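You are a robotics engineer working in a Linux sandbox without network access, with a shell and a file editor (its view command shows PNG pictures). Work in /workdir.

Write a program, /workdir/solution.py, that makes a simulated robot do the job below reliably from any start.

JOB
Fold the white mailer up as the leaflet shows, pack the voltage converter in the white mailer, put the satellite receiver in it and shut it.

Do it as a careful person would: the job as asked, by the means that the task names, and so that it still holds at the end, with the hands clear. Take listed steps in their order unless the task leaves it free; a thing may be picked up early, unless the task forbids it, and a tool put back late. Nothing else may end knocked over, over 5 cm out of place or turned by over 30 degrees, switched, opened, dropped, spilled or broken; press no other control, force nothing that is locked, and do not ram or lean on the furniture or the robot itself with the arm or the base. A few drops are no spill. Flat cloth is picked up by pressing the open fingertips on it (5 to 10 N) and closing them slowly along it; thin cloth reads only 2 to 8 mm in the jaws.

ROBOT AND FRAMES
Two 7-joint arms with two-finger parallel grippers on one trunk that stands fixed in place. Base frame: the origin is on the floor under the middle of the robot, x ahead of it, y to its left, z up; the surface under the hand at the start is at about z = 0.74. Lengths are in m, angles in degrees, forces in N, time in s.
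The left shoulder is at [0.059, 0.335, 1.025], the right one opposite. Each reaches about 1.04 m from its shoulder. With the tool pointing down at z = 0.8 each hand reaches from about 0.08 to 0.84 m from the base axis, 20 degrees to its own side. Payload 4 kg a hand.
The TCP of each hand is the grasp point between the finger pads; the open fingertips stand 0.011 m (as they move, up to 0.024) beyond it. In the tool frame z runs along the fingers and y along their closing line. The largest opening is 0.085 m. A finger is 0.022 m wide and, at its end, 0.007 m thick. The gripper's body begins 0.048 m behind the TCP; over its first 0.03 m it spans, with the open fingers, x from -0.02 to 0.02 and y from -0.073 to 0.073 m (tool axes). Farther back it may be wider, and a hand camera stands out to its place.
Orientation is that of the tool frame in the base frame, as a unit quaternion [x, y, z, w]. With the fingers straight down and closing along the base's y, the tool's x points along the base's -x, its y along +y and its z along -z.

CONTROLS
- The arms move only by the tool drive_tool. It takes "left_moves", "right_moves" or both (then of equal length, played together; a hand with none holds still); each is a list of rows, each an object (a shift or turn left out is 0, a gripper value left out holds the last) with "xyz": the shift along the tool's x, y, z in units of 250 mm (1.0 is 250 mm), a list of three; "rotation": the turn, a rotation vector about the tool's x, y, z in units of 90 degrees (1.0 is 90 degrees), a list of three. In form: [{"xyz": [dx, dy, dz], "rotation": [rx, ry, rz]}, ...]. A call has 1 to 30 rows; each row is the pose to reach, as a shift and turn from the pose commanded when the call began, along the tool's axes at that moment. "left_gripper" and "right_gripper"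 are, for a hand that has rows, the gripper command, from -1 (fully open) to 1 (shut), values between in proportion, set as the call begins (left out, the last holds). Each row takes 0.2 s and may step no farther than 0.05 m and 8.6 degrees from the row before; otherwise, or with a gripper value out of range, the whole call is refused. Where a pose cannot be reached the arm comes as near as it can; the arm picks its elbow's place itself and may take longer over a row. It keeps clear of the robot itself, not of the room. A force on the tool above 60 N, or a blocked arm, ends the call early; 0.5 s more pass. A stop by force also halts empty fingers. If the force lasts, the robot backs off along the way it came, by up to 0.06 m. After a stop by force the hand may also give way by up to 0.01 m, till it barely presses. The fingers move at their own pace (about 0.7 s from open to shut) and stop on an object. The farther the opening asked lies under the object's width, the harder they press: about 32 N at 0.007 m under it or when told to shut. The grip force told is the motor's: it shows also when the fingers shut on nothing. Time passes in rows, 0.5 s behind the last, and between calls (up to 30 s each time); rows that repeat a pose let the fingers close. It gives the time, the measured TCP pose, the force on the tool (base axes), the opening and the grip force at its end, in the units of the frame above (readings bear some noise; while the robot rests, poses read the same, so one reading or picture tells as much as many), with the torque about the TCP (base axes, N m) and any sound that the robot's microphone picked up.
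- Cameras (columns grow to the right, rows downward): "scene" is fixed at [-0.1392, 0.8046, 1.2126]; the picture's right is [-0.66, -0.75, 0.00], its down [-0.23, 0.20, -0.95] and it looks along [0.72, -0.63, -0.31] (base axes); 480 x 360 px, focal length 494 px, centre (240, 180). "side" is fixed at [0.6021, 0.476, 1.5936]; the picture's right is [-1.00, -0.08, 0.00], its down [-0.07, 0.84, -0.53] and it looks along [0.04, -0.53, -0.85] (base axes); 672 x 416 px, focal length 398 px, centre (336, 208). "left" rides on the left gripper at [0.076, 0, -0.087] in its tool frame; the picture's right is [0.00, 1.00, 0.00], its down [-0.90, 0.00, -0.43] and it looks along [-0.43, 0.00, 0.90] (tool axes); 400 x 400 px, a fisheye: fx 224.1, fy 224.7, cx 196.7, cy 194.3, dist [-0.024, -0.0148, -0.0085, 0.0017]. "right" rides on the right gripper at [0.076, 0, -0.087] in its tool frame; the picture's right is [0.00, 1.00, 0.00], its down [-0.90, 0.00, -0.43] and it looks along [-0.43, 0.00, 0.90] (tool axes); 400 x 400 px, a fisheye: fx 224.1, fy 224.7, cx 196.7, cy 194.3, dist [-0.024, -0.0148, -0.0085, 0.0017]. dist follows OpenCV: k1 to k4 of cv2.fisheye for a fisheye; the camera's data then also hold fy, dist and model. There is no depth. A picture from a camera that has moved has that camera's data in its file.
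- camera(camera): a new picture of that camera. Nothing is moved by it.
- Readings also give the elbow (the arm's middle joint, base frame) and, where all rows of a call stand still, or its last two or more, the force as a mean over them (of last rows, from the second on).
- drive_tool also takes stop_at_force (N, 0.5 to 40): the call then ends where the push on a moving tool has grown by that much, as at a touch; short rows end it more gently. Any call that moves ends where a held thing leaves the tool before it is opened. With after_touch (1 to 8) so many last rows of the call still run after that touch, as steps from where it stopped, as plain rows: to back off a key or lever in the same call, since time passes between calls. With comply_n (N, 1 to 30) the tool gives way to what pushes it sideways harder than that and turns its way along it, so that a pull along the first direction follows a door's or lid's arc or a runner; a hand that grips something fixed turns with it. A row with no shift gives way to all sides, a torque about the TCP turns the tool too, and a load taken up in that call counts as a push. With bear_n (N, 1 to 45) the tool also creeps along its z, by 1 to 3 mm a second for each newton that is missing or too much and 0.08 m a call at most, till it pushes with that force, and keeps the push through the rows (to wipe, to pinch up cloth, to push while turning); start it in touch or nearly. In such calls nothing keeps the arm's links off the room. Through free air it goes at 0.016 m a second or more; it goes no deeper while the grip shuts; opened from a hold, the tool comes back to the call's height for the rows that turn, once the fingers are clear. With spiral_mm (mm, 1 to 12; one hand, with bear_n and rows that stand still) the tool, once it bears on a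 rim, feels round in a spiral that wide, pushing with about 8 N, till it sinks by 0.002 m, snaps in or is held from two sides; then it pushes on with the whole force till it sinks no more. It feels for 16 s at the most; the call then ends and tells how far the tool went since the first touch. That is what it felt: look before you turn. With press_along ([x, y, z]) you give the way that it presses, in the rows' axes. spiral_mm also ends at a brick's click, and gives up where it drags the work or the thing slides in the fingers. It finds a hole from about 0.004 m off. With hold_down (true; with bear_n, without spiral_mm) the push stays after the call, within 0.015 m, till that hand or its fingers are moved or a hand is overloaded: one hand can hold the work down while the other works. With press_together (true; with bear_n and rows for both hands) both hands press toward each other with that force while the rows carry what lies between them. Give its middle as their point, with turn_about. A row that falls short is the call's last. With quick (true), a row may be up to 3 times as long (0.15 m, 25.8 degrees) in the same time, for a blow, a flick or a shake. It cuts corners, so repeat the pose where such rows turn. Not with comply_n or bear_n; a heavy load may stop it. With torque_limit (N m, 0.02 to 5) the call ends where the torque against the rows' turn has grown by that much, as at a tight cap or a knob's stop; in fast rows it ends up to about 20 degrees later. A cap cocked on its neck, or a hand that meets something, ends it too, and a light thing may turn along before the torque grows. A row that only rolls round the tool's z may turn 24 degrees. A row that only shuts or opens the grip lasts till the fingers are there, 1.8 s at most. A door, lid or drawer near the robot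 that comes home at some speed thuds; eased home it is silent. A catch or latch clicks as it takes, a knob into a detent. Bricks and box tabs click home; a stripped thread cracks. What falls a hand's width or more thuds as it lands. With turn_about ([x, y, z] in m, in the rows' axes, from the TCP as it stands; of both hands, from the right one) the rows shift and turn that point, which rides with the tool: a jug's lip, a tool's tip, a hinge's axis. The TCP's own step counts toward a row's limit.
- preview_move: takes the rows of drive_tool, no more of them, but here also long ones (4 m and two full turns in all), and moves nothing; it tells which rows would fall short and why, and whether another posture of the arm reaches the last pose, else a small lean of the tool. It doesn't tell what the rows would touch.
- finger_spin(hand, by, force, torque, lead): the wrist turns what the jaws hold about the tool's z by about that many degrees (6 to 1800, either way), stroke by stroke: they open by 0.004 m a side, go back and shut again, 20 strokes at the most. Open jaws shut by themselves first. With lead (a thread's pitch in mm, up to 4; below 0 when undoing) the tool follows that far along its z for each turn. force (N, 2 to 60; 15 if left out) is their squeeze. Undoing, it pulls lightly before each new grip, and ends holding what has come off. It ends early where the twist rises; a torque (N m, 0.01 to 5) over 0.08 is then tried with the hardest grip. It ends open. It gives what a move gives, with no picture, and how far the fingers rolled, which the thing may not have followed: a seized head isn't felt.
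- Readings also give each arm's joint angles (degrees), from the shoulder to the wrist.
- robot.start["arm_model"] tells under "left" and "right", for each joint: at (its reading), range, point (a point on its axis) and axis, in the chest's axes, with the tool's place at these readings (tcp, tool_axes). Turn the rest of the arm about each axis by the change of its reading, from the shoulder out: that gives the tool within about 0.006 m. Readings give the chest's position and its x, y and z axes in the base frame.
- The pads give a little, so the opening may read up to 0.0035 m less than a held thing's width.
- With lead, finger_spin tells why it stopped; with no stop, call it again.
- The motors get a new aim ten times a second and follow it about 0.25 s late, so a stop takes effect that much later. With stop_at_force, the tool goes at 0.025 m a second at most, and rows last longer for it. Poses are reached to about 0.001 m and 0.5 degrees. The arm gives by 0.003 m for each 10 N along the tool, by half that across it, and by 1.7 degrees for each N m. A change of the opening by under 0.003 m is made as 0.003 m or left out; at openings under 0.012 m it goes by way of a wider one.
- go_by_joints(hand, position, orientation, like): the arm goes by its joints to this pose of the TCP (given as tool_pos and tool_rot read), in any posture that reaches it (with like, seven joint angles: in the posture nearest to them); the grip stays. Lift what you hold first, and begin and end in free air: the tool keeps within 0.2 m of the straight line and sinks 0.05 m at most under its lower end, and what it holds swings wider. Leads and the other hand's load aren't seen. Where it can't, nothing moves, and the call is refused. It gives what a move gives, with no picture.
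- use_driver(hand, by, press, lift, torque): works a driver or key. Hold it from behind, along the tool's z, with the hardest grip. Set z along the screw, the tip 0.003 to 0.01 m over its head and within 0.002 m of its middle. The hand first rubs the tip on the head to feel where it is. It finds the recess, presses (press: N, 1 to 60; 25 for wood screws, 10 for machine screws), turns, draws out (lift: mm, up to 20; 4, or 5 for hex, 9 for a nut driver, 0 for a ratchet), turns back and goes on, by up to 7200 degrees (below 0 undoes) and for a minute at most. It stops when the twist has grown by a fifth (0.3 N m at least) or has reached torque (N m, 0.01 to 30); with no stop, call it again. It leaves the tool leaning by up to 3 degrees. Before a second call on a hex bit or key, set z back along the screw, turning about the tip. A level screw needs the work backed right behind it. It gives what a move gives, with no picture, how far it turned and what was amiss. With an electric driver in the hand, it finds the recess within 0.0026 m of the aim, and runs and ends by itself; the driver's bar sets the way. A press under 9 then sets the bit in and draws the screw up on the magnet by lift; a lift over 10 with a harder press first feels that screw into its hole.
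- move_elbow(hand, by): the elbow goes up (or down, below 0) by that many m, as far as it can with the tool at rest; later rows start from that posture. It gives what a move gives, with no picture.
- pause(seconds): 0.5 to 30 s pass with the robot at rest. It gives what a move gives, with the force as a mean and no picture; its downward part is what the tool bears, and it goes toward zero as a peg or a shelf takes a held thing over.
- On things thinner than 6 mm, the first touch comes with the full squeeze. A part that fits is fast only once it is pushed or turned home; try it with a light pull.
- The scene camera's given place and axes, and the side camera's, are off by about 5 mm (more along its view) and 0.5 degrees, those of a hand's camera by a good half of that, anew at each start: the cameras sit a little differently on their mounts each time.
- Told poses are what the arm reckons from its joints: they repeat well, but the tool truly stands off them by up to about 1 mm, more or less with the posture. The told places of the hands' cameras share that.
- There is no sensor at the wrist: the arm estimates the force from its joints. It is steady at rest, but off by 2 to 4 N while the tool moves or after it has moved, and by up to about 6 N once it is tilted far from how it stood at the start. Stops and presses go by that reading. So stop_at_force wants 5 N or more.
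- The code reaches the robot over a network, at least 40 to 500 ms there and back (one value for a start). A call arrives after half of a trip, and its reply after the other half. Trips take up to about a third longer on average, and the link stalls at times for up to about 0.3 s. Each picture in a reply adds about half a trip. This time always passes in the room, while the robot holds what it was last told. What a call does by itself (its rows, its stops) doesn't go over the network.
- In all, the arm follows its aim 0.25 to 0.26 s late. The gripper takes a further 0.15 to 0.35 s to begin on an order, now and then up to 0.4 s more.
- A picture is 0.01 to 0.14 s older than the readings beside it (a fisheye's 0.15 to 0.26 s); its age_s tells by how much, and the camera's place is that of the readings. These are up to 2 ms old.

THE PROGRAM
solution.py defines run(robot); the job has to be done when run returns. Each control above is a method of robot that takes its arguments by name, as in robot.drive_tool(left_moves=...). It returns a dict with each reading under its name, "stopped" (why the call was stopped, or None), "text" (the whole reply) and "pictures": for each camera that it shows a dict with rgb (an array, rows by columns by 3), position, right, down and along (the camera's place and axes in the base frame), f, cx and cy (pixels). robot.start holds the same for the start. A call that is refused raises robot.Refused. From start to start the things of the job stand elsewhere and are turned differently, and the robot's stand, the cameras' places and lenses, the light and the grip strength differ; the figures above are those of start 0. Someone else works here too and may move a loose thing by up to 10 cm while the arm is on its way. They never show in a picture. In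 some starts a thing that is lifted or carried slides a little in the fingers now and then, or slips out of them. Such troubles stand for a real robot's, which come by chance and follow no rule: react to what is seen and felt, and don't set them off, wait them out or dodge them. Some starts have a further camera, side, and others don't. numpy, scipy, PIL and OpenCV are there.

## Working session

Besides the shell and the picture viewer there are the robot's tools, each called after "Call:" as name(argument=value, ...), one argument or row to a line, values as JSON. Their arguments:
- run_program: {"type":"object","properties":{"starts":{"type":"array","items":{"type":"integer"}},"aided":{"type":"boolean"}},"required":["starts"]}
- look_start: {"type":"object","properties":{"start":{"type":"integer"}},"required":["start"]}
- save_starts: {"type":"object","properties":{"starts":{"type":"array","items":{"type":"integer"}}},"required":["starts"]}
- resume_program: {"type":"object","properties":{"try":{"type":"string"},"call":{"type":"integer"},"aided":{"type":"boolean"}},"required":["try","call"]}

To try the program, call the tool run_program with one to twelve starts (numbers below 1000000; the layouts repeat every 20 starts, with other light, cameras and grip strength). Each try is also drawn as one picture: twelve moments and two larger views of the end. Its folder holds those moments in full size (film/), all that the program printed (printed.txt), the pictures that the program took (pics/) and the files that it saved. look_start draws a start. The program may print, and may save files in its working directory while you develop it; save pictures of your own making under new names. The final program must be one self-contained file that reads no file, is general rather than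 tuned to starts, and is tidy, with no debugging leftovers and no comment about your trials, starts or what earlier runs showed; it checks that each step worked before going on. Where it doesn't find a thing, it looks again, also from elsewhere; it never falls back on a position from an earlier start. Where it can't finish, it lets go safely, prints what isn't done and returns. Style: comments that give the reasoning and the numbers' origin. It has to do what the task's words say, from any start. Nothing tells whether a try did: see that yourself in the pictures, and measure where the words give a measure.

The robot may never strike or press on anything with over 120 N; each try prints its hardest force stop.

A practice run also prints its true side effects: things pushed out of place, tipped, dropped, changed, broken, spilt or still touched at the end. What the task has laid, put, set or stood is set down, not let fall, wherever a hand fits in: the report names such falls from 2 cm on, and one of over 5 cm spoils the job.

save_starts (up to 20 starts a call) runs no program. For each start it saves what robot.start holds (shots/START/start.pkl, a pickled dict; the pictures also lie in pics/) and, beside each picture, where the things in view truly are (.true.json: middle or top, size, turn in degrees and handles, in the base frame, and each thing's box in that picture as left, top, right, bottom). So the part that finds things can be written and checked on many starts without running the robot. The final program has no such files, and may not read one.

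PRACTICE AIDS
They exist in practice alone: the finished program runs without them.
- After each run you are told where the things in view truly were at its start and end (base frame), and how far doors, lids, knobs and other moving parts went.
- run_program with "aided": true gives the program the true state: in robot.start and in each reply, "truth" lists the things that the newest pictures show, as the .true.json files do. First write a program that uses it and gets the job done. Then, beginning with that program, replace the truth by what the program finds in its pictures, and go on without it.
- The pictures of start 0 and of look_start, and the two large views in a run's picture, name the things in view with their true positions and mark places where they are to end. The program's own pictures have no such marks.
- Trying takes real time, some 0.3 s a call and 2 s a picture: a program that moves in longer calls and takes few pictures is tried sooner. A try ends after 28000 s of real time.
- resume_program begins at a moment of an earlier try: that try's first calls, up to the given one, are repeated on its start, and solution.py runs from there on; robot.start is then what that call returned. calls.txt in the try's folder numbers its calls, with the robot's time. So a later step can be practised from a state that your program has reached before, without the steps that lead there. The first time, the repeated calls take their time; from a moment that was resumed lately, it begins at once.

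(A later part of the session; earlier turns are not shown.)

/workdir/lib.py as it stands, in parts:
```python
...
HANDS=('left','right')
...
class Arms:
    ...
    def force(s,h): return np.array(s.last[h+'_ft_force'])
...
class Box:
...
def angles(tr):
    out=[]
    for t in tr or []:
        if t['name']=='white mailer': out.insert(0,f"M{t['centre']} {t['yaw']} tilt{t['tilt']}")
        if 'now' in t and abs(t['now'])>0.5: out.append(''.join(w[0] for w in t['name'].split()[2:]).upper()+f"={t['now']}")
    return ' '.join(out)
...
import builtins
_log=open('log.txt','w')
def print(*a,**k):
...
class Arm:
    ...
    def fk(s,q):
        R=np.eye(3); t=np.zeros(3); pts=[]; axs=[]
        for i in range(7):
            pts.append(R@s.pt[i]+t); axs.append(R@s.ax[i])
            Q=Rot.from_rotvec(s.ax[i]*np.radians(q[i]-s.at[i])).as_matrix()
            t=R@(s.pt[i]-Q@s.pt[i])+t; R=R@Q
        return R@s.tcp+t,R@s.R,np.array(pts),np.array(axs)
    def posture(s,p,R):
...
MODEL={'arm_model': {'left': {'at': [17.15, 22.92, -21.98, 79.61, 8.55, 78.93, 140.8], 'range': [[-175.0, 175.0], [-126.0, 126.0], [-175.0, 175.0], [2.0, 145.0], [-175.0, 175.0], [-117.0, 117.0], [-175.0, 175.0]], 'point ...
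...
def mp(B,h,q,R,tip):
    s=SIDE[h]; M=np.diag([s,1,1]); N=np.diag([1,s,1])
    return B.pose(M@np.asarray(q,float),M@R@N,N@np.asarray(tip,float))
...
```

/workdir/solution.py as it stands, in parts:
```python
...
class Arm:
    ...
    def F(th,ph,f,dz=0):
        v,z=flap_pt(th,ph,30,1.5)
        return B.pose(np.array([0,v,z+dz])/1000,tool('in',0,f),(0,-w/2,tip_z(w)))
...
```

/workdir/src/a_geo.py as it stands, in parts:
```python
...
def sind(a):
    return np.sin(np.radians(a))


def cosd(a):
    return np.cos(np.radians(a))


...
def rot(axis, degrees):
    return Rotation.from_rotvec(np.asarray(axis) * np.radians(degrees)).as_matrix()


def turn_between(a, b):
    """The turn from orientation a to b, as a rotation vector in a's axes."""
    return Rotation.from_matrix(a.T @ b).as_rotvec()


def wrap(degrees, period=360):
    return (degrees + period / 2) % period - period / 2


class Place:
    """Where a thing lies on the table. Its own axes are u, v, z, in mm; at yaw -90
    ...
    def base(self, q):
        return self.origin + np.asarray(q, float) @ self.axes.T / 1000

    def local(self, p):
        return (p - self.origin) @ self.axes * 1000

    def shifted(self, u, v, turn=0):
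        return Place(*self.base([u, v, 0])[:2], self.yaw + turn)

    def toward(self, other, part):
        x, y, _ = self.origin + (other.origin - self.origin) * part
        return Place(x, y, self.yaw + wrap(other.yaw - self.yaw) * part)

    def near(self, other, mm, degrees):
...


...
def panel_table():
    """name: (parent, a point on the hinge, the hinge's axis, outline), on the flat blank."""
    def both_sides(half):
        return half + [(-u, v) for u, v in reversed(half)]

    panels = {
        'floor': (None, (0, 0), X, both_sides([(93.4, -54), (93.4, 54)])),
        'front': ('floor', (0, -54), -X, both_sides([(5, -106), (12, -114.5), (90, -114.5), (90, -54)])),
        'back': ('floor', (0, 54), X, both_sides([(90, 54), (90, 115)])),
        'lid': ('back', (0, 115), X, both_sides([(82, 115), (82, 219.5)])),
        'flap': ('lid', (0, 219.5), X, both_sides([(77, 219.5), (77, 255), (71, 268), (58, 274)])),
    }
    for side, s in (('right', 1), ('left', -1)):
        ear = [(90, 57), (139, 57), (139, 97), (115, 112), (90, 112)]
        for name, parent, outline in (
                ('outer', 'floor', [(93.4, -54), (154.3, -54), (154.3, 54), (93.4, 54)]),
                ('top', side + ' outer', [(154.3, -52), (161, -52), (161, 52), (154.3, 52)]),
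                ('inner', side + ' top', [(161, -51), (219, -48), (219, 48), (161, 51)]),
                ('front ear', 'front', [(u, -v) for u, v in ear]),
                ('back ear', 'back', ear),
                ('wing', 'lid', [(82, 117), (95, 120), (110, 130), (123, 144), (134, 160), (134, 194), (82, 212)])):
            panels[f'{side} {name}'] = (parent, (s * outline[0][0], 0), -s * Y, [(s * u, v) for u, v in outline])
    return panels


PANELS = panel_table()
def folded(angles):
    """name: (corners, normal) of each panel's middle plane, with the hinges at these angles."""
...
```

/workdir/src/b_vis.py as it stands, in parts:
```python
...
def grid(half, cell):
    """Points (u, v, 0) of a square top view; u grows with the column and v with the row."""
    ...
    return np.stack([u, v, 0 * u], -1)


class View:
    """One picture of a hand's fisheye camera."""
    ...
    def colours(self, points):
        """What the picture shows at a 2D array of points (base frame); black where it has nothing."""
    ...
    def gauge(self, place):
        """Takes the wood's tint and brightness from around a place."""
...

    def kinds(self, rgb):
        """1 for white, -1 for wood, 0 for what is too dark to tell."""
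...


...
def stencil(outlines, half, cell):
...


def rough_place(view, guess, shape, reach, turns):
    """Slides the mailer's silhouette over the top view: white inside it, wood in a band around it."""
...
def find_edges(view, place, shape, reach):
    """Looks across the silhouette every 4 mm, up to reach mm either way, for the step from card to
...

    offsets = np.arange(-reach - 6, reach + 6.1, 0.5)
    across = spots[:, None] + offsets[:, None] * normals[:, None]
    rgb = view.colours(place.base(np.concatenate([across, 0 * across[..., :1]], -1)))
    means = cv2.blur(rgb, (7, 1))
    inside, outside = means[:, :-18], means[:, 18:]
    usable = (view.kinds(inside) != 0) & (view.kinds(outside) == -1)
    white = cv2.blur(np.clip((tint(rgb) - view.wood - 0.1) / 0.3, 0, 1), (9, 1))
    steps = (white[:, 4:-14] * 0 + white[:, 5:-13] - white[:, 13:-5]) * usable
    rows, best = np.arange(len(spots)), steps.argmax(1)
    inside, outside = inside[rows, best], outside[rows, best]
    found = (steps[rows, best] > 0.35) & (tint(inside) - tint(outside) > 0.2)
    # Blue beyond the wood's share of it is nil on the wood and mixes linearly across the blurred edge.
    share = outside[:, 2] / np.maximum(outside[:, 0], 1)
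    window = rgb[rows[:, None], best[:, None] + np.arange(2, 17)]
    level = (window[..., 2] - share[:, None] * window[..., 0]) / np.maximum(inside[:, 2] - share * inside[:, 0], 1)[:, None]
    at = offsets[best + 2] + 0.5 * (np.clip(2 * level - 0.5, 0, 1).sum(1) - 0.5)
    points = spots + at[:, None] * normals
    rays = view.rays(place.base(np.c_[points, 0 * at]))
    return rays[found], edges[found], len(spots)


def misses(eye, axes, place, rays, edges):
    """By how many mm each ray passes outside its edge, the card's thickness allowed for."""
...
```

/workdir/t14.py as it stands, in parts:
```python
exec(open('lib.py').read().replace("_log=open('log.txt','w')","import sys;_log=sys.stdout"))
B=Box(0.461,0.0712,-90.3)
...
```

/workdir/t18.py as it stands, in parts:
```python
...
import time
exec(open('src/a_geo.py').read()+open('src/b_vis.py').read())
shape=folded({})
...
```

View /workdir/v/blank.png

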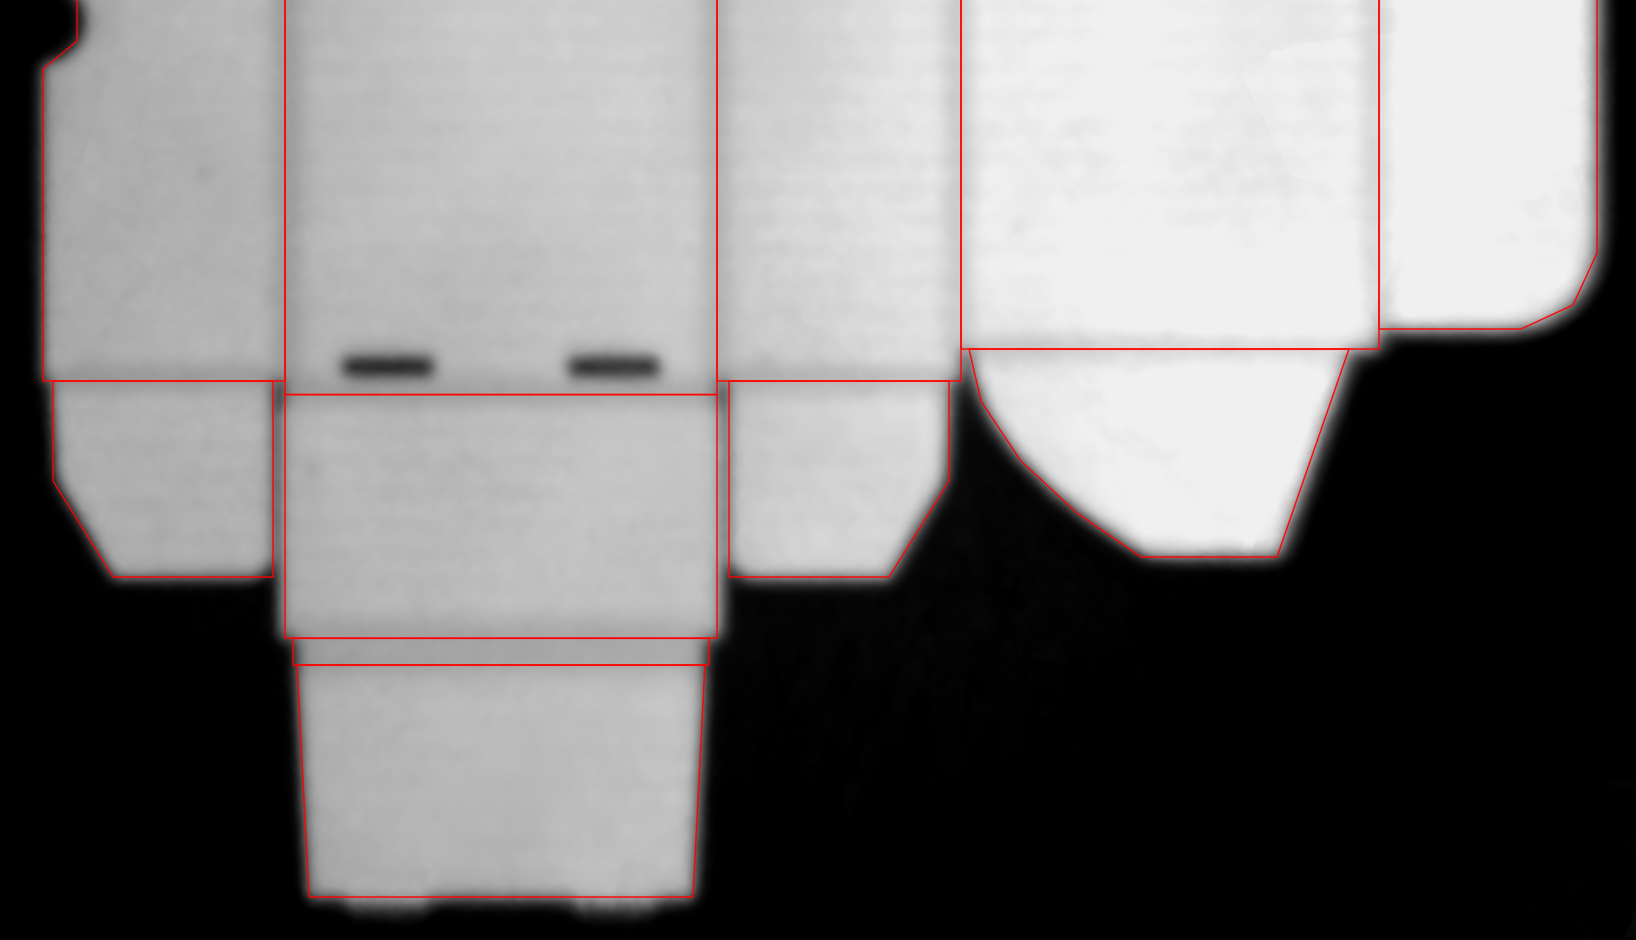

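```bash
cd /workdir/src && python - <<'E'
s=open('a_geo.py').read()
s=s.replace("[(161, -51), (219, -48), (219, 48), (161, 51)]","[(161, -51), (219, -48)] + tabs + [(219, 48), (161, 51)]")
s=s.replace("    for side, s in (('right', 1)","    tabs = [(u, v + middle) for middle in (-28, 28) for u, v in ((219, -11), (222.8, -9), (222.8, 9), (219, 11))]\n    for side, s in (('right', 1)")
open('a_geo.py','w').write(s)
s=open('b_vis.py').read()
s=s.replace("white[:, 4:-14] * 0 + ","")
s=s.replace("return rays[found], edges[found], len(spots)","return rays[found], edges[found], names[found], len(spots)")
open('b_vis.py','w').write(s)
E
cat > c_arm.py <<'E'


class Upset(Exception):
    """A step went otherwise than planned."""


def finger_reach(width):
    """How far the fingertips stand beyond the TCP, in mm: they swing on links of 37 by 44 mm."""
    return 11 + np.sqrt(37 ** 2 + 44 ** 2 - (37 - (85.3 - width) / 2) ** 2) - 44


def fingertip(width=0, finger=0):
    """In the tool's axes: the gripping edge of one fingertip (+1 or -1), or the middle between them."""
    return np.array([0, finger * width / 2, finger_reach(width)])


SHUT = fingertip()
DOWNWARD = np.array([-Y, -X, -Z]).T
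SQUARE = Place(0.46, 0.085, -90)


class Hand:
    """One arm. Poses are written for the right hand in the mailer's axes, and mirrored for the left."""

    def __init__(self, rig, name, side):
        self.rig, self.name, self.side = rig, name, side
        self.queue, self.opening = [], None
        self.aim = self.pose

    def reading(self, key):
        return np.array(self.rig.reply[f'{self.name}_{key}'])

    @property
    def pose(self):
        return self.reading('tool_pos'), Rotation.from_quat(self.reading('tool_rot')).as_matrix()

    @property
    def width(self):
        return 1000 * self.reading('grip_width')

    @property
    def load(self):
        return self.reading('ft_force')[2]

    def at(self, u, v, z, out=0, fwd=0, roll=0, yaw=0, tip=SHUT, place=None):
        """The pose with the point tip of the tool at (u, v, z). The wrist leans outward by out and
        toward the robot by fwd; the camera faces the robot at roll 0, and the other hand at 90."""
        place = place or self.rig.box
        mirror, own = np.array([self.side, 1, 1]), np.array([1, self.side, 1])
        R = rot(Z, yaw) @ rot(X, fwd) @ rot(Y, out) @ rot(Z, -roll) @ DOWNWARD
        R = place.axes @ (mirror[:, None] * R * own)
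        return place.base(mirror * [u, v, z]) - R @ (own * tip) / 1000, R

    def where(self, tip=SHUT):
        p, R = self.pose
        return self.rig.box.local(p + R @ (tip * [1, self.side, 1]) / 1000) * [self.side, 1, 1]

    @property
    def last(self):
        return self.queue[-1] if self.queue else self.aim

    def grip(self, width):
        self.opening = width
        return self

    def plan(self, poses, step=40):
        """Queues straight moves through the poses, at most step mm and 8 degrees to a row."""
        for p, R in poses:
            p0, R0 = self.last
            turn = turn_between(R0, R)
            n = max(1, int(np.ceil(max(np.linalg.norm(p - p0) * 1000 / step, np.degrees(np.linalg.norm(turn)) / 8) - 1e-6)))
            self.queue += [(p0 + (p - p0) * k / n, R0 @ Rotation.from_rotvec(turn * k / n).as_matrix())
                           for k in range(1, n + 1)]
        return self

    def wait(self, rows):
        return self.plan([self.last] * rows)

    def lift(self, mm, step=30):
        p, R = self.last
        return self.plan([(p + Z * mm / 1000, R)], step)

    def bearing(self, R):
        """The roll of an orientation, counted the way round that the last joint can take."""
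        x = swing(R[:, 2], -Z).apply(R[:, 0])
        return wrap(np.degrees(np.arctan2(x[1] * self.side, -x[0])) - 120) + 120

    def fly(self, *poses):
        """Queues quick rows through free air."""
        for p, R in poses:
            p0, R0 = self.last
            lean = swing(R0[:, 2], R[:, 2])
            roll = np.degrees(turn_between(lean.as_matrix() @ R0, R)[2])
            wanted = (self.bearing(R) - self.bearing(R0)) * self.side
            roll = wanted + wrap(roll - wanted)
            n = 1 + int(max(np.linalg.norm(p - p0) / 0.05, np.hypot(np.degrees(lean.magnitude()), roll) / 16))
            self.queue += [(p0 + (p - p0) * k / n, (lean ** (k / n)).as_matrix() @ R0 @ rot(Z, roll * k / n))
                           for k in range(1, n + 1)]
        self.rig.quick = True
        return self

    def go(self):
        self.rig.play()


def swing(a, b):
    """The shortest turn from direction a to b."""
    axis = np.cross(a, b)
    size = np.linalg.norm(axis)
    return Rotation.from_rotvec(axis / max(size, 1e-9) * np.arctan2(size, a @ b))


class Rig:
    """The robot, with what is known of the mailer."""

    def __init__(self, robot):
        self.robot, self.reply = robot, robot.start
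        self.left, self.right = self.hands = Hand(self, 'left', -1), Hand(self, 'right', 1)
        self.quick, self.clicks = False, 0
        self.mounts = {hand: np.zeros(6) for hand in self.hands}
        self.box, self.angles = SQUARE, {}

    def other(self, hand):
        return self.left if hand is self.right else self.right

    def call(self, control, **arguments):
        self.reply = getattr(self.robot, control)(**arguments)
        self.clicks += sum(line.count('click') for line in self.reply['text'].splitlines() if line.startswith('heard'))

    def play(self):
        """Plays both hands' queues together."""
        quick, self.quick = self.quick, False
        while any(hand.queue for hand in self.hands):
            n = min(30, max(len(hand.queue) for hand in self.hands))
            arguments, ends = {'quick': True} if quick else {}, {}
            for hand in self.hands:
                if not hand.queue:
                    continue
                poses, (p0, R0) = (hand.queue + [hand.last] * n)[:n], hand.aim
                arguments[hand.name + '_moves'] = [
                    {'xyz': (R0.T @ (p - p0) / 0.25).tolist(), 'rotation': (turn_between(R0, R) / (np.pi / 2)).tolist()}
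                    for p, R in poses]
                if hand.opening is not None:
                    arguments[hand.name + '_gripper'], hand.opening = 1 - 2 * hand.opening / 85, None
                ends[hand] = poses
            self.call('drive_tool', **arguments)
            stopped = self.reply['stopped']
            for hand, poses in ends.items():
                hand.aim, done = poses[-1], n
                if stopped:
                    hand.aim = hand.pose
                    done = int(np.argmin([np.linalg.norm(p - hand.aim[0]) for p, _ in poses]))
                rest, hand.queue = hand.queue[done:], []
                if stopped:
                    hand.plan(rest, 20)
                else:
                    hand.queue = rest
            # Fingers that slide off a wall count as having lost a load; that is no reason to stop.
            if stopped and 'left the tool' not in stopped:
                for hand in self.hands:
                    hand.queue, hand.aim = [], hand.pose
                raise Upset(stopped)
            if quick and not any(hand.queue for hand in self.hands):
                self.true_up(ends)

    def true_up(self, hands):
        """In free air the hand is where it was told to be; if it is not, the count of the aim has slipped."""
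        for hand in hands:
            (p, R), aim = hand.pose, hand.aim
            if np.linalg.norm(p - aim[0]) > 0.002 or np.linalg.norm(turn_between(R, aim[1])) > 0.015:
                hand.aim = p, R
                hand.plan([aim])
        self.play()

    def tuck_elbow(self):
        """The right elbow is kept in, as the table stands against a wall on that side."""
        if self.right.reading('elbow')[1] < -0.33:
            self.call('move_elbow', hand='right', by=0.15)

    def view(self, hand):
        picture = self.robot.camera(camera=hand.name)['pictures'][hand.name]
        view = View(picture, self.mounts[hand], hand)
        view.gauge(self.box)
        return view
E
cat > d_look.py <<'E'


def settled(angles):
    """The panels whose place is sure: those lying flat, and the walls once a side wall holds them."""
    latched = angles.get('right inner', 0) > 45
    sure = {None}
    for name, (parent, *_) in PANELS.items():
        walled = latched and name.split()[-1] in ('front', 'back', 'outer', 'top')
        if parent in sure and (walled or not angles.get(name)) and not (name == 'lid' and angles.get('back')):
            sure.add(name)
    return sure


def fit_place(views, place, angles, reaches=(14, 6, 3)):
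    """Moves the model till its edges lie on those seen. Gives the place and the mm of edge that agree."""
    shape, sure = folded(angles), list(settled(angles) - {None})
    for reach in reaches:
        sightings = []
        for view in views:
            rays, edges, names, _ = find_edges(view, place, shape, reach)
            keep = np.isin(names, sure)
            sightings.append((view, rays[keep], edges[keep]))

        def errors(x):
            return np.concatenate([misses(view.eye, view.axes, place.shifted(*x), rays, edges)
                                   for view, rays, edges in sightings] + [x / 30])

        result = least_squares(errors, np.zeros(3), loss='soft_l1', f_scale=0.5)
        place = place.shifted(*result.x)
    return place, 4 * int((np.abs(result.fun) < 1.5).sum())


def fit_mounts(views, place, mounts):
    """Finds how each camera truly sits on its hand, from views of the flat blank at several rolls."""
    shape, hands = folded({}), list(mounts)
    x = np.concatenate([mounts[hand] for hand in hands])
    for reach in (14, 6, 3):
        sightings = [(view, *find_edges(view, place, shape, reach)[:2]) for view in views]

        def errors(y):
            found = [misses(*view.camera(y[4 + 6 * hands.index(view.hand):][:6]), place.shifted(*y[:3]), rays, edges) - y[3]
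                     for view, rays, edges in sightings]
            return np.concatenate(found + [y[4:] / np.tile([1, 1, 2, 0.1, 0.1, 0.1], 2) * 0.5])

        result = least_squares(errors, np.r_[np.zeros(4), x], loss='soft_l1', f_scale=0.5)
        place, x = place.shifted(*result.x[:3]), result.x[4:]
        mounts = dict(zip(hands, x.reshape(2, 6)))
        for view in views:
            view.eye, view.axes = view.camera(mounts[view.hand])
    return place, mounts, np.median(np.abs(result.fun)), result.x[3]


class Ground:
    """Where the table top is free, in cells of 5 mm around the spot that suits both arms best."""
    HALF, CELL = 450, 5

    def __init__(self, views, blank):
        points = SQUARE.base(grid(self.HALF, self.CELL))
        free = self.mask(blank, [c[:, :2] for c, _ in folded({}).values()], 15)
        for view in views:
            above_fingers = view.rays(points)[..., 1] < 0.07
            free |= (view.kinds(view.colours(points)) == -1) & above_fingers
        self.blocked = cv2.morphologyEx(1 - free, cv2.MORPH_OPEN, np.ones((3, 3), np.uint8))

    def mask(self, place, outlines, margin=0):
        outlines = [SQUARE.local(place.base(np.c_[o, np.zeros(len(o))]))[:, :2] for o in outlines]
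        return cv2.dilate(stencil(outlines, self.HALF, self.CELL), np.ones((2 * margin // self.CELL + 1,) * 2, np.uint8))

    def spot(self, *rectangles):
        """The free place nearest to the best one, for work that needs these (u, v from, v to) clear."""
        need = self.mask(SQUARE, [[(-u, a), (u, a), (u, b), (-u, b)] for u, a, b in rectangles])
        n = 24
        blocked = cv2.matchTemplate(np.float32(self.blocked), np.float32(need[n:-n, n:-n]), cv2.TM_CCORR)
        shifts = grid(n * self.CELL, self.CELL)
        cost = blocked * 3 + np.hypot(2 * shifts[..., 0], shifts[..., 1])
        return SQUARE.shifted(*shifts[np.unravel_index(cost.argmin(), cost.shape)][:2])
E
cat > e_fold.py <<'E'


def home(hand):
    """Clear of the mailer, with the camera on it."""
    return hand.at(170, -60, 200, out=10, fwd=15)


def go_home(*hands):
    for hand in hands:
        hand.fly(home(hand))
    hands[0].go()


def press(hand, newtons, gap, stiffness=2.4):
    """From gap mm above a surface, sinks the aim till the arm's give makes this force."""
    start, depth = hand.last, 0.6 * newtons / stiffness
    hand.lift(-gap, 10).lift(-depth, 4).go()
    for _ in range(3):
        if hand.load > newtons - 4:
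            return
        hand.lift(-min((newtons - hand.load) / stiffness, 9), 4).go()
    if hand.load < newtons - 10:
        raise Upset('nothing bears the hand')


def hold_flat(hand, u, v, out):
    """Pins the card to the table with the outer edge of the shut fingers."""
    tip = SHUT + [0, -7.5, 0]
    hand.grip(0).fly(hand.at(u + 10, v, 90, out, tip=tip), hand.at(u, v, 25, out, tip=tip)).go()
    press(hand, 45, 22)


def let_go(hand, z=90):
    """Takes a holding hand straight up."""
    hand.lift(15, 8)
    hand.lift(z - hand.rig.box.local(hand.last[0])[2] + 24, 40)


def hook(hand, edge, normal, hinge_normal, radius, top, push, **tool):
    """Starts a flat panel up: a pad pushes against its edge and rises, taking it along by friction."""
    edge, normal, hinge_normal = (np.array([*q, 0.0]) for q in (edge, normal, hinge_normal))
    tip, sunk = tool['tip'], -1.2 * Z

    def plan(points, step=40):
        return hand.plan([hand.at(*q, **tool) for q in points], step)

    hand.fly(hand.at(*edge + 7 * normal + 40 * Z, **tool)).go()
    for attempt in range(3):
        plan([edge + 7 * normal + z * Z for z in (20, 10, 5, 2.5, 1, 0)] + [edge + 6 * normal + sunk] * 2)
        plan([edge - d * normal + sunk for d in [*np.arange(-4, push, 2), push]] + [edge - push * normal]).go()
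        aimed = -push
        for _ in range(3):
            lag = (hand.where(tip) - edge) @ normal - aimed
            if abs(lag - push) < 1:
                break
            aimed -= push - lag
            plan([edge + aimed * normal + sunk, edge + aimed * normal]).go()
        else:
            raise Upset('no edge was felt')
        note(hand, f'hook lag={lag:.1f} aimed={aimed:.1f}', tip)
        if attempt == 0:
            edge = edge + (aimed + lag) * normal
        r = radius - 0.7 * push

        def arc(z):
            return edge - push * normal - hinge_normal * (r - np.sqrt(r * r - z * z)) + z * Z

        plan([arc(z) for z in [*range(1, 13), 14, 16]]).go()
        lag = (hand.where(tip) - arc(16)) @ hinge_normal
        note(hand, f'hook16 lag={lag:.1f}', tip)
        if lag > 2.5:
            height = r * sind(top)
            plan([arc(z) for z in [*range(18, 30, 2), *np.arange(30, height, 4), height]])
            low = arc(r * sind(top * 0.3))
            plan([arc(r * sind(top * 0.75)), arc(r * sind(top * 0.5)), low, low + 13 * normal], 15)
            return edge
    raise Upset('the edge slips off the pad')


def front_wall(rig):
    hand, u, length = rig.right, 30, 60.5
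    tool = dict(fwd=3, roll=90, tip=fingertip(85, -1))
    hand.grip(85).fly(hand.at(u + 60, -125, 120, **tool))
    hinge = hook(hand, (u, -114.5), (0, -1), (0, -1), length, 32, 7, **tool)[1] + length

    def behind(a):
        if a < 90:
            return hand.at(u, hinge - (length - 3.5) * cosd(a), length * sind(a) - 12, **tool)
        r = length - 12
        return hand.at(u, hinge + 1 - r * cosd(a) - 1.5 * sind(a), 2.5 + r * sind(a) - 1.5 * cosd(a), **tool)

    hand.plan([hand.at(u, hinge - length - 8, 4, **tool)] + [behind(a) for a in range(14, 141, 6)], 10).go()
    note(hand, 'front fold', tool['tip'])
    hand.plan([behind(a) for a in range(140, 60, -12)] + [hand.at(u, -95, z, **tool) for z in (50, 100)], 20).go()
    rig.angles['front'] = 68


def back_wall(rig, top, start=None):
    hand, radius = rig.right, 150
    tool = dict(fwd=-3, roll=90, tip=fingertip(85, 1))

    def at(a, r, drop):
        return hand.at(114, 54 + r * cosd(a), r * sind(a) - drop, **tool)

    def behind(a):
        return at(a, radius - 0.5, 14) if a < 90 else at(a, radius - 14, 0)

    hand.grip(85)
    if start is None:
        hand.fly(hand.at(130, 150, 130, yaw=-19, **tool))
        hook(hand, (108, 204.5), (sind(19), cosd(19)), (0, 1), radius + 0.5, 42, 4.5, yaw=-19, **tool)
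        hand.plan([at(8, radius + 10, 14)])
        start = 8
    else:
        hand.fly(at(start - 12, radius, -70)).go()
        hand.plan([at(start - 12, radius, 14)], 20)
        start -= 8
    hand.plan([behind(a) for a in [*range(start, top, 5), top]], 15).go()
    note(hand, 'back fold', tool['tip'])
    low = top / 2 - 12
    hand.plan([behind(a) for a in np.arange(top, low, -8)] + [at(low, radius, 14), at(low, radius, -56)], 25).go()
    rig.angles['back'] = 0.55 * top - 13


EAR_PATHS = {
    'back': [(156, 75, 80, 30, 18), (158, 88, 40, 30, 18), (152, 97, 24, 30, 18), (142, 98, 20, 30, 18),
             (141, 80, 21, 30, 18), (140, 70, 23, 30, 18), (136, 57, 27, 30, 17), (129, 45, 29, 28, 15),
             (120, 35, 30, 26, 12), (110, 28, 32, 23, 10), (99, 25, 34, 20, 8), (87, 27, 37, 17, 6),
             (75, 33, 39, 15, 4), (63, 42, 35, 15, 4), (54, 53, 29, 15, 4)],
    'front': [(130, -106, 80, 0, -6), (130, -106, 35, 0, -6), (131, -90, 32, 0, -5), (132, -75, 29, 0, -2),
              (131, -58, 28, 0, 2), (127, -45, 29, 0, 3), (120, -35, 30, 0, 4), (110, -28, 32, 0, 5),
              (99, -25, 34, 0, 6), (87, -27, 37, 2, 6), (76, -32, 39, 3, 6), (64, -41, 35, 4, 6), (55, -51, 30, 4, 6)],
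}


def ear(hand, wall):
    keys = EAR_PATHS[wall]
    path = [hand.at(*key) for key in keys]
    hand.grip(0).fly(path[0]).go()
    if hand is hand.rig.right:
        hand.rig.tuck_elbow()
    hand.plan(path[1:-4], 10).plan(path[-4:], 8).go()
    note(hand, 'ear top')
    u, v, _, out, fwd = keys[-6]
    hand.plan(path[-2:-7:-1] + [hand.at(u + 8, v, 90, out, fwd)], 20).go()
    hand.rig.angles.update({f'{hand.name} {wall} ear': 87, wall: 56})


def raise_side(hand):
    width = 60
    tip = fingertip(width, -1)
    hand.grip(width).fly(hand.at(226, 0, 120, 4, tip=tip))
    hook(hand, (219, 0), (1, 0), (1, 0), 85, 35, 5.5, out=4, tip=tip + [0, 0, 0.5])

    def behind(a):
        r, out = np.interp(a, [5, 20, 35, 70], [120, 113, 110, 108]), np.interp(a, [5, 30, 70], [8, 12, 15])
        return 93.4 + r * cosd(a) - 9 * sind(out), 1.5 + r * sind(a) - 9 * cosd(out), out, min(8, a / 7)

    def plan(keys, step):
        return hand.plan([hand.at(u, 0, z, out, fwd, tip=tip) for u, z, out, fwd in keys], step)

    over = [(110, 102, 17, 8), (95, 104, 20, 8), (78, 102, 23, 8), (62, 95, 25, 8), (53, 85, 25, 8)]
    plan([(226, 3, 8, 0)] + [behind(a) for a in [*range(5, 27, 3), *range(30, 71, 5)]], 12)
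    plan(over, 8).go()
    note(hand, 'side over', tip)
    plan(over[::-1] + [(140, 92, 15, 8), (165, 88, 10, 8)], 12)
    plan([(165, 135, 10, 8)], 25).go()
    hand.rig.angles.update({hand.name + ' outer': 46, hand.name + ' top': 22})


def hold_ears(hand):
    def at(z, width, fwd=0, v=0, u=90):
        return hand.at(u, v, z, fwd=fwd, roll=90, tip=fingertip(width))

    hand.grip(85).fly(at(100, 85, v=2)).go()
    hand.plan([at(70, 85, v=2), at(62, 85, v=2), at(57, 85, v=2)], 15).go()
    note(hand, 'ears touch', fingertip(85))
    for width, z in ((60, 57), (40, 55)):
        hand.grip(width).plan([at(z, width)] * 2).go()
        note(hand, 'ears', fingertip(width))
    hand.grip(20).plan([at(51, 20, 4, 2), at(48, 20, 8, 4, 88), at(45, 20, 10, 5, 88), at(43, 20, 10, 5, 88)]).go()
    note(hand, 'ears', fingertip(20))
    hand.rig.angles.update(front=88, back=88)


def roll_side(hand):
    def plan(keys, width, step=40):
        return hand.plan([hand.at(u, 0, z, out, 8, tip=fingertip(width, 1)) for u, z, out in keys], step)

    hand.grip(50)
    plan([(170, 135, 5), (170, 85, 5)], 50, 20)
    plan([(150, 88, 5), (125, 100, 5), (105, 105, 10), (85, 105, 17), (66, 99, 25), (55, 86, 30), (52, 74, 30)], 50, 8)
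    plan([(51, 62, 24), (49, 48, 14), (48, 34, 0)], 50, 6).go()
    note(hand, 'rolled', fingertip(50, 1))
    for u, z, width in ((62, 26, 35), (75, 18, 21), (84.5, 14, 10.8)):
        hand.grip(width)
        plan([(u, z, 0)] * 3, width).go()
        note(hand, 'squeeze', fingertip(width, 1))


WALL = 90.3


def latch_side(hand):
    rig = hand.rig

    def at(v, z, fwd):
        return hand.at(WALL, v, z, fwd=fwd)

    rig.clicks = 0
    hand.grip(16).plan([at(0, 20, 8)] * 2 + [at(10, 24, 20), at(25, 30, 35), at(35, 32, 45), at(37, 24, 45)], 10).go()
    note(hand, 'lean')
    for attempt in range(3):
        hand.grip(0).wait(4).go()
        note(hand, 'shut')
        hand.plan([at(37, 12, 45)], 3).go()
        for _ in range(5):
            note(hand, f'press clicks={rig.clicks}')
            limit = 44 if rig.clicks >= 2 else 51
            if hand.load > limit - 2:
                break
            hand.lift(-min((limit - hand.load) / 2.2, 6), 2).go()
        hand.wait(5).plan([at(37, 22, 45)], 5).go()
        note(hand, f'eased clicks={rig.clicks}')
        if rig.clicks >= 2:
            break
        hand.grip(16).plan([at(37, 30, 45)] * 3 + [at(37, 24, 45)]).go()
    else:
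        raise Upset('the tabs do not click')
    rig.angles.update({f'{hand.name} {part}': 90 for part in ('outer', 'top', 'inner', 'front ear', 'back ear')},
                      front=89, back=89.5)
    hand.grip(25).plan([at(37, 26, 45)] * 2 + [at(35, 36, 45), at(25, 38, 35)], 12)


def pinch_wall(hand, v, z, fwd, depth):
    """Holds the box by a finished side wall, and presses it on the table."""
    hand.plan([hand.at(WALL, v, z, fwd=fwd)], 20).go()
    hand.grip(0).wait(1).go()
    note(hand, 'pinch')
    if not 7 < hand.width < 12:
        raise Upset('the wall is not between the fingers')
    hand.lift(-depth, 3).go()
    note(hand, 'pinch')


def leave_wall(hand, depth):
    hand.lift(depth, 4).go()
    hand.grip(28).wait(3).plan([hand.at(WALL, -20, 68, fwd=22), hand.at(WALL, -40, 125, fwd=22)], 30).go()


WING_PATH = [(190, -10, 150, 25, 10), (185, 76, 140, 30, 0), (124, 78, 110, 30, 0), (120, 66.5, 106, 30, 0),
             (121.5, 51.5, 106, 30, 3), (116.6, 35, 106, 30, 6), (104.5, 22, 106, 28, 10), (91, 16, 106, 25, 15),
             (72, 16, 108, 20, 22), (54.5, 25.5, 110, 15, 28), (46.5, 36.5, 110, 12, 30), (44.5, 44, 110, 12, 30),
             (44, 49, 110, 12, 30)]


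def wing(hand):
    path = [hand.at(*key) for key in WING_PATH]
    if hand is hand.rig.right:
        hand.rig.tuck_elbow()
    hand.grip(0).fly(path[0]).go()
    hand.plan(path[1:3], 30).plan(path[3:], 8).wait(4).go()
    note(hand, 'wing top')
    hand.plan(path[-2:-7:-1] + [hand.at(110, -5, 125, 25, 15), hand.at(130, -30, 150, 15, 15)], 15).go()
    hand.rig.angles[hand.name + ' wing'] = 97


def on_flap(lid, flap, r):
    """(v, z) on the tuck flap's outer face, r mm from its hinge, with lid and flap at these angles."""
    a = lid + flap
    return 54 - 104.5 * sind(lid) - r * sind(a) + 1.5 * cosd(a), 62.5 + 104.5 * cosd(lid) + r * cosd(a) + 1.5 * sind(a)


def tuck_flap(rig):
    hand = rig.right
    hand.grip(0).fly(hand.at(110, -30, 240, 10, 10), hand.at(0, 40, 250, 10, 10)).go()
    hand.plan([hand.at(0, 58, 226, 10, 10)], 15).plan([hand.at(0, 58, 220, 10, 10)], 2)
    for lid, flap in ((3, 8), (6, 17), (5, 30), (4, 50), (3, 70), (2, 90), (0, 110)):
        hand.plan([hand.at(0, *on_flap(lid, flap, 54.5), 10, 15 if flap < 100 else 25)], 6)
    hand.go()
    note(hand, 'flap')
    hand.plan([hand.at(0, -25, 170, 10, 20), hand.at(0, -25, 220, 10, 20)], 15).go()
    rig.angles['flap'] = 60


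def shut_lid(rig):
    hand, stop = rig.right, rig.left

    def behind(u, v, z):
        return stop.at(u, v, z, 50, -15, 180, 20)

    def front_finger(lid, flap, fwd, above=0):
        v, z = on_flap(lid, flap, 30)
        return hand.at(0, v, z + above, fwd=fwd, roll=90, tip=fingertip(40, -1))

    def rear_finger(lid, fwd, width=55, r=64):
        return hand.at(0, 54 - r * sind(lid) + 1.5 * cosd(lid), 62.5 + r * cosd(lid) + 1.5 * sind(lid),
                       fwd=fwd, roll=90, tip=fingertip(width, 1))

    stop.grip(0).fly(stop.at(190, 0, 140, 25, 10, 60), behind(150, 110, 90), behind(60, 95, 55))
    hand.grip(40).fly(hand.at(60, -10, 250, roll=60), front_finger(0, 60, -15, 45)).go()
    stop.plan([behind(10, 73, 35)], 25).plan([behind(10, 66.3, 35)], 3)
    hand.plan([front_finger(0, 60, -15, 5)], 10).wait(3)
    hand.plan([front_finger(*key) for key in ((0, 90, -15), (0, 116, -15), (15, 119, -15), (30, 119, -15),
                                              (45, 119, 0), (60, 119, 14), (65, 119, 19), (70, 119, 24))], 8).go()
    note(hand, 'tucked')
    hand.grip(55).plan([rear_finger(70, 24, 40), rear_finger(72, 18), rear_finger(74, 12)])
    hand.plan([rear_finger(80, 0), rear_finger(85, -5), rear_finger(97, -5)], 4).go()
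    note(hand, 'lid down')
    hand.lift(100)
    stop.plan([behind(20, 85, 45), behind(150, 110, 110)], 30).go()
    rig.angles.update(lid=91, flap=88)


def drag(rig, goal):
    """Slides the blank with a fingertip of each hand on its outer walls."""
    start, corner = rig.box, SHUT + [11, -7.6, 0]

    def at(hand, place, z):
        return hand.at(140, 0, z, 10, 10, yaw=-hand.side * wrap(place.yaw + 90), tip=corner, place=place)

    for hand in rig.hands:
        hand.grip(0).fly(at(hand, start, 110), at(hand, start, 25))
    rig.play()
    n = 1 + int(max(np.linalg.norm(start.local(goal.origin)) / 12, abs(wrap(goal.yaw - start.yaw)) / 3))
    for hand in rig.hands:
        hand.plan([at(hand, start, 6)], 10).plan([at(hand, start, -1)], 3)
    rig.play()
    note(rig.left, 'drag'), note(rig.right, 'drag')
    for hand in rig.hands:
        hand.plan([at(hand, start.toward(goal, k / n), -1) for k in range(1, n + 1)]).wait(1)
        hand.plan([at(hand, goal, 8)], 4).plan([at(hand, goal, 80)])
    rig.play()
    rig.box = goal
E
cat > f_job.py <<'E'


POSTURES = {'left': [-10, 25, -35, 95, 40, 45, 120], 'right': [10, 25, -25, 100, 35, 40, 120]}


def locate(rig, *hands):
    views = [rig.view(hand) for hand in hands]
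    rig.box, support = fit_place(views, rig.box, rig.angles)
    return views


def survey(rig):
    for hand in rig.hands:
        p, R = hand.aim = hand.at(170, 30, 300, fwd=30, place=SQUARE)
        rig.call('go_by_joints', hand=hand.name, position=p.tolist(),
                 orientation=Rotation.from_matrix(R).as_quat().tolist(), like=POSTURES[hand.name])
    rig.true_up(rig.hands)
    views = [rig.view(hand) for hand in rig.hands]
    guess = rough_place(views[0], SQUARE, folded({}), 250, range(-180, 180, 6))
    rig.box, support = fit_place(views[:1], guess, {})
    rig.ground = Ground(views, rig.box)
    note(None, f'survey {support}')


def calibrate(rig):
    views = []
    for key in ((130, -10, 200, 0, 0, 170), (150, 60, 170, 0, 0, 90), (170, -60, 200, 10, 15, 0)):
        for hand in rig.hands:
            hand.fly(hand.at(*key))
        rig.play()
        views += [rig.view(hand) for hand in rig.hands]
    guess = rough_place(views[0], rig.box, folded({}), 120, range(-30, 31, 6))
    rig.box, rig.mounts, spread, bias = fit_mounts(views, guess, rig.mounts)
    note(None, f'calibrated {spread:.2f} {bias:.2f} {[np.round(m, 2).tolist() for m in rig.mounts.values()]}')


def bring(rig, goal):
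    note(None, f'goal {goal.x:.3f} {goal.y:.3f}')
    if not rig.box.near(goal, 12, 3):
        drag(rig, goal)
        go_home(*rig.hands)
        locate(rig, *rig.hands)


def run(robot):
    rig = Rig(robot)
    left, right = rig.hands
    survey(rig)
    band, middle = (245, -60, 60), (150, -60, 295)
    bring(rig, rig.ground.spot(band, middle, (150, -140, 0)))
    calibrate(rig)

    hold_flat(left, 25, 30, 35)
    locate(rig, right)
    front_wall(rig)
    let_go(left)
    go_home(left, right)
    locate(rig, left, right)
    bring(rig, rig.ground.spot(band, middle))

    hold_flat(left, 20, -25, 35)
    locate(rig, right)
    back_wall(rig, 100)
    let_go(left)
    hold_flat(left, 190, -10, 20)
    back_wall(rig, 146, 48)
    let_go(left)
    go_home(left, right)
    locate(rig, left, right)
    bring(rig, rig.ground.spot(band, (150, -60, 200)))

    for hand, u, out in ((right, 20, 35), (left, 40, 10)):
        holder = rig.other(hand)
        hold_flat(holder, u, 0, out)
        locate(rig, hand)
        ear(hand, 'back')
        ear(hand, 'front')
        let_go(holder, 110)
        go_home(left, right)
        locate(rig, left, right)

    hold_flat(left, 40, 0, 10)
    locate(rig, right)
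    raise_side(right)
    let_go(left, 110)
    hold_ears(left)
    roll_side(right)
    latch_side(right)
    let_go(left, 110)
    pinch_wall(right, 0, 30, 10, 8)
    go_home(left)
    locate(rig, left)
    raise_side(left)
    roll_side(left)
    latch_side(left)
    left.plan([left.at(WALL, 5, 70, fwd=30), left.at(WALL, -30, 125, fwd=20)], 25).go()
    leave_wall(right, 8)
    go_home(left, right)
    locate(rig, left, right)

    pack(rig, 'voltage converter', -37, 13)
    pack(rig, 'satellite receiver', 36, -12)
    go_home(right)
    locate(rig, left, right)

    right.grip(35).fly(right.at(WALL, -40, 125, fwd=22)).go()
    right.plan([right.at(WALL, -20, 68, fwd=22)], 30)
    pinch_wall(right, -10, 42, 22, 6)
    locate(rig, left)
    wing(left)
    left.grip(35).fly(left.at(WALL, -40, 125, fwd=22)).go()
    left.plan([left.at(WALL, -20, 68, fwd=22)], 30)
    pinch_wall(left, -10, 42, 22, 6)
    leave_wall(right, 6)
    go_home(right)
    locate(rig, right)
    wing(right)
    tuck_flap(rig)
    leave_wall(left, 6)
    go_home(left, right)
    locate(rig, left, right)
    shut_lid(rig)
    left.fly(left.at(190, 0, 160, 25, 10, 60))
    go_home(left, right)
    locate(rig, left, right)


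SIZES = {'voltage converter': (74, 52), 'satellite receiver': (70, 48)}


def pack(rig, name, u, tilt):
    hand, width = rig.right, SIZES[name][1]
    tip = fingertip(width)
    hand.grip(85).fly(hand.at(370, 0, 250, fwd=20, place=SQUARE)).go()
    rig.tuck_elbow()
    thing = find_device(rig, name)
    hand.grip(width + 22).fly(hand.at(0, 0, 120, fwd=10, tip=tip, place=thing)).go()
    thing = find_device(rig, name)
    hand.plan([hand.at(0, 0, z, fwd=10, tip=tip, place=thing) for z in (60, 18)], 30).go()
    hand.grip(0).wait(1).go()
    note(hand, 'gripped')
    hand.plan([hand.at(0, 0, 100, fwd=10, tip=tip, place=thing)], 30).go()
    hand.fly(hand.at(240, -30, 105, fwd=10, tip=tip)).go()
    rig.view(hand)
    locate(rig, rig.left)

    def at(part, v, z):
        p, R = hand.at(u * part, v, z, fwd=10, tip=tip)
        R = rig.box.axes @ rot(Y, tilt) @ rig.box.axes.T @ R
        return rig.box.base([u * part, v, z]) - R @ tip / 1000, R

    z = 9 + width / 2 * sind(abs(tilt))
    hand.plan([hand.at(100, -12, 100, fwd=10, tip=tip), at(0.6, -8, 100)])
    hand.plan([at(0.7, -2, 60), at(1, 3, 35), at(1, 3, z + 4), at(1, 3, z)], 20).go()
    note(hand, 'set', tip)
    hand.grip(width + 5).wait(2).go()
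    hand.plan([at(0.95, 3, 35), at(0.7, -2, 60), at(0.6, -8, 110), hand.at(120, -30, 140, fwd=10, tip=tip)], 30).go()
E
cat > z_dev.py <<'E'


# ---------------------------------------------------------------- development only
import builtins, pickle, os, time, traceback
_log = open('log.txt', 'w')
def print(*a, **k): builtins.print(*a, file=_log, flush=True)
DEV = {'truth': {}, 'n': 0, 'views': 0, 'el': 0}
def _see(reply):
    for t in reply.get('truth') or []: DEV['truth'][t['name']] = dict(t, n=DEV['n'])
_REF = {'front wall': (0, -54), 'back wall': (0, 54), 'right outer wall': (93.4, 0), 'left outer wall': (-93.4, 0)}
_FLAT = {'front wall': (0, -84.3), 'back wall': (0, 84.5), 'lid': (0, 167), 'tuck flap': (0, 246.7)}
for _n, _s in (('right', 1), ('left', -1)):
    _FLAT.update({_n + ' outer wall': (_s * 123.8, 0), _n + ' wall top': (_s * 157.6, 0), _n + ' inner wall': (_s * 191, 0)})
def truebox():
    a = []; b = []; y0 = None
    for t in DEV['truth'].values():
        if t['n'] != DEV['n']: continue
        n = t['name'][13:]
        if t['name'] == 'white mailer': a.append((0, 0)); b.append(t['centre'][:2]); y0 = t['yaw']
        if n in _REF: a.append(_REF[n]); b.append(t['pivot'][:2])
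        if n in _FLAT and abs(t['centre'][2] - 0.7415) < 0.0015: a.append(_FLAT[n]); b.append(t['centre'][:2])
    if not a or (len(a) < 3 and y0 is None): return None
    a = np.array(a) / 1000; b = np.array(b); A = a - a.mean(0); B = b - b.mean(0)
    y = np.degrees(np.arctan2((A[:, 0] * B[:, 1] - A[:, 1] * B[:, 0]).sum(), (A * B).sum())) if len(a) > 2 else y0
    return Place(*(b.mean(0) - rot(Z, y)[:2, :2] @ a.mean(0)), y)
def _err(B):
    T = truebox()
    return '' if T is None else f"d=({B.local(T.origin)[0]:.1f},{B.local(T.origin)[1]:.1f},{wrap(T.yaw - B.yaw):.1f})"
_shown = {}
def _angles():
    out = []
    for t in DEV['truth'].values():
        if 'now' in t and abs(t['now'] - _shown.get(t['name'], 0)) > 2.5:
            _shown[t['name']] = t['now']; out.append(''.join(w[0] for w in t['name'].split()[2:]).upper() + f"={t['now']:.0f}")
    m = DEV['truth'].get('white mailer')
    if m and m['tilt']: out.append(f"tilt{m['tilt']}")
    return ' '.join(out)
def note(hand, text, tip=SHUT):
    rig = DEV['rig']; s = f"[{DEV['n']}] {rig.reply['time_s']:.0f}s {text}"
    if hand:
        f = rig.box.axes.T @ hand.reading('ft_force') * [hand.side, 1, 1]
        s += f" {hand.name[0].upper()}({','.join(f'{x:.1f}' for x in hand.where(tip))}) F({','.join(f'{x:.0f}' for x in f)}) w{hand.width:.1f} o{rig.other(hand).load:.0f}"
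    print(s, _err(rig.box), _angles())
_call, _view, _locate, _run, _init, _true = Rig.call, Rig.view, locate, run, Rig.__init__, Rig.true_up
def call(self, control, **k):
    before = {n: np.array(t['centre']) for n, t in DEV['truth'].items() if n in ('white mailer', *SIZES)}
    _call(self, control, **k); DEV['n'] += 1; _see(self.reply); r = self.reply
    for n, c in before.items():
        d = np.linalg.norm(np.array(DEV['truth'][n]['centre']) - c)
        if d > 0.008 and min(np.linalg.norm(h.pose[0] - DEV['truth'][n]['centre']) for h in self.hands) > (0.2 if n == 'white mailer' else 0.05):
            print(f"  MOVED [{DEV['n']}] {n} {c} -> {DEV['truth'][n]['centre']} {DEV['truth'][n]['yaw']} hands {r['left_tool_pos']} {r['right_tool_pos']}")
    if r['stopped']: print(f"  STOP [{DEV['n']}]", r['stopped'][:160], r['left_ft_force'], r['right_ft_force'])
    for l in r['text'].split('\n'):
        if 'out of reach' in l or 'short by' in l or l.startswith('heard'): print(f"  > [{DEV['n']}]", l[:200], *([r['left_joint angles'], r['right_joint angles']] if 'heard' not in l else []))
    if r['right_elbow'][1] < min(-0.40, DEV['el'] - 0.005): DEV['el'] = r['right_elbow'][1]; print(f"  ELBOW [{DEV['n']}]", r['right_elbow'])
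    if control != 'drive_tool': print(f"  {control} [{DEV['n']}] {r['time_s']}", np.round(r['left_joint angles']).tolist(), np.round(r['right_joint angles']).tolist(), r['right_elbow'])
    pickle.dump(dict(box=(self.box.x, self.box.y, self.box.yaw), angles=self.angles, mounts=[self.mounts[h] for h in self.hands], aims=[h.aim for h in self.hands], q=[r['left_joint angles'], r['right_joint angles']], F=[r['left_ft_force'], r['right_ft_force']], n=DEV['n']), DEV['trace']); DEV['trace'].flush()
def view(self, hand):
    class Spy:
        def camera(_, **k):
            r = robot.camera(**k); DEV['n'] += 1; _see(r); return r
    robot, self.robot = self.robot, Spy()
    try: v = _view(self, hand)
    finally: self.robot = robot
    T = truebox()
    pickle.dump(dict(picture=v.picture, mount=self.mounts[hand], hand=hand.name, box=(self.box.x, self.box.y, self.box.yaw), angles=dict(self.angles), true=T and (T.x, T.y, T.yaw), truth=DEV['truth'], n=DEV['n']), open(f"view{DEV['views']:02d}.pkl", 'wb'))
    DEV['views'] += 1
    return v
def true_up(self, hands):
    for h in hands:
        e = np.linalg.norm(h.pose[0] - h.aim[0]) * 1000, np.degrees(np.linalg.norm(turn_between(h.pose[1], h.aim[1])))
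        if e[0] > 2 or e[1] > 0.85: print(f"  OFF [{DEV['n']}] {h.name} {e[0]:.1f} mm {e[1]:.1f} deg")
    _true(self, hands)
def init(self, robot):
    _init(self, robot); DEV['rig'] = self; DEV['trace'] = open('trace.pkl', 'wb'); _see(robot.start)
Rig.call, Rig.view, Rig.__init__, Rig.true_up = call, view, init, true_up
def locate(rig, *hands):
    old = rig.box; r = _locate(rig, *hands)
    note(None, f"look{DEV['views'] - 1} {''.join(h.name[0] for h in hands)} before {_err(old)} after")
    T = truebox()
    if USE_TRUTH and T and not rig.box.near(T, 2, 1): rig.box = T; print('  (truth taken)')
    return r
def find_device(rig, name):
    rig.view(rig.right); t = DEV['truth'][name]
    return Place(*t['centre'][:2], (t['yaw'] - 90 + 265) % 180 - 265)
def run(robot):
    try: _run(robot)
    except Exception: print(traceback.format_exc()[-700:])
    note(None, 'END')
USE_TRUTH = True
E
cd /workdir && cat > mk.sh <<'E'
cd /workdir; cat src/[a-y]_*.py src/z_dev.py $1 > solution.py; python -c "import solution"
E
./mk.sh; cat > t19.py <<'E'
exec(open('lib.py').read().replace("_log=open('log.txt','w')","import sys;_log=sys.stdout"))
B=Box(0.46,0.085,-90)
for h in HANDS:
  for k in ((170,30,300,0,30,0),(170,-60,200,10,15,0),(150,60,170,0,0,90),(130,-10,200,0,0,170)):
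    p=mp(B,h,np.array(k[:3])/1000,tool(k[5],k[3],k[4]),(0,0,0.024))
    q=Arm(MODEL,h).posture(*p); print(h,k,np.round(q),Arm(MODEL,h).fk(q)[2][3])
E
python t19.py
```

```text
left (170, 30, 300, 0, 30, 0) [-11.  -2. -25. 114.  10.  40. 159.] [0.0418 0.3327 1.4454]
left (170, -60, 200, 10, 15, 0) [-21.   1. -25. 126. -14.  38. 187.] [0.0647 0.3382 1.4457]
left (150, 60, 170, 0, 0, 90) [ -5.  30. -25.  91.  14.  62.  66.] [0.2683 0.3533 1.3899]
left (130, -10, 200, 0, 0, 170) [ -2.  20. -25. 100.  10.  62. -16.] [0.2029 0.3418 1.4207]
right (170, 30, 300, 0, 30, 0) [ 22.  11. -25. 101.  33.  52. 118.] [ 0.1311 -0.3082  1.4392]
right (170, -60, 200, 10, 15, 0) [ 14.  10. -25. 117.   9.  37. 137.] [ 0.1289 -0.3187  1.44  ]
right (150, 60, 170, 0, 0, 90) [ 16.  38. -25.  78.  16.  68.  48.] [ 0.3077 -0.2662  1.3592]
right (130, -10, 200, 0, 0, 170) [ 20.  30. -25.  85.  13.  68. -37.] [ 0.2569 -0.2638  1.391 ]
```

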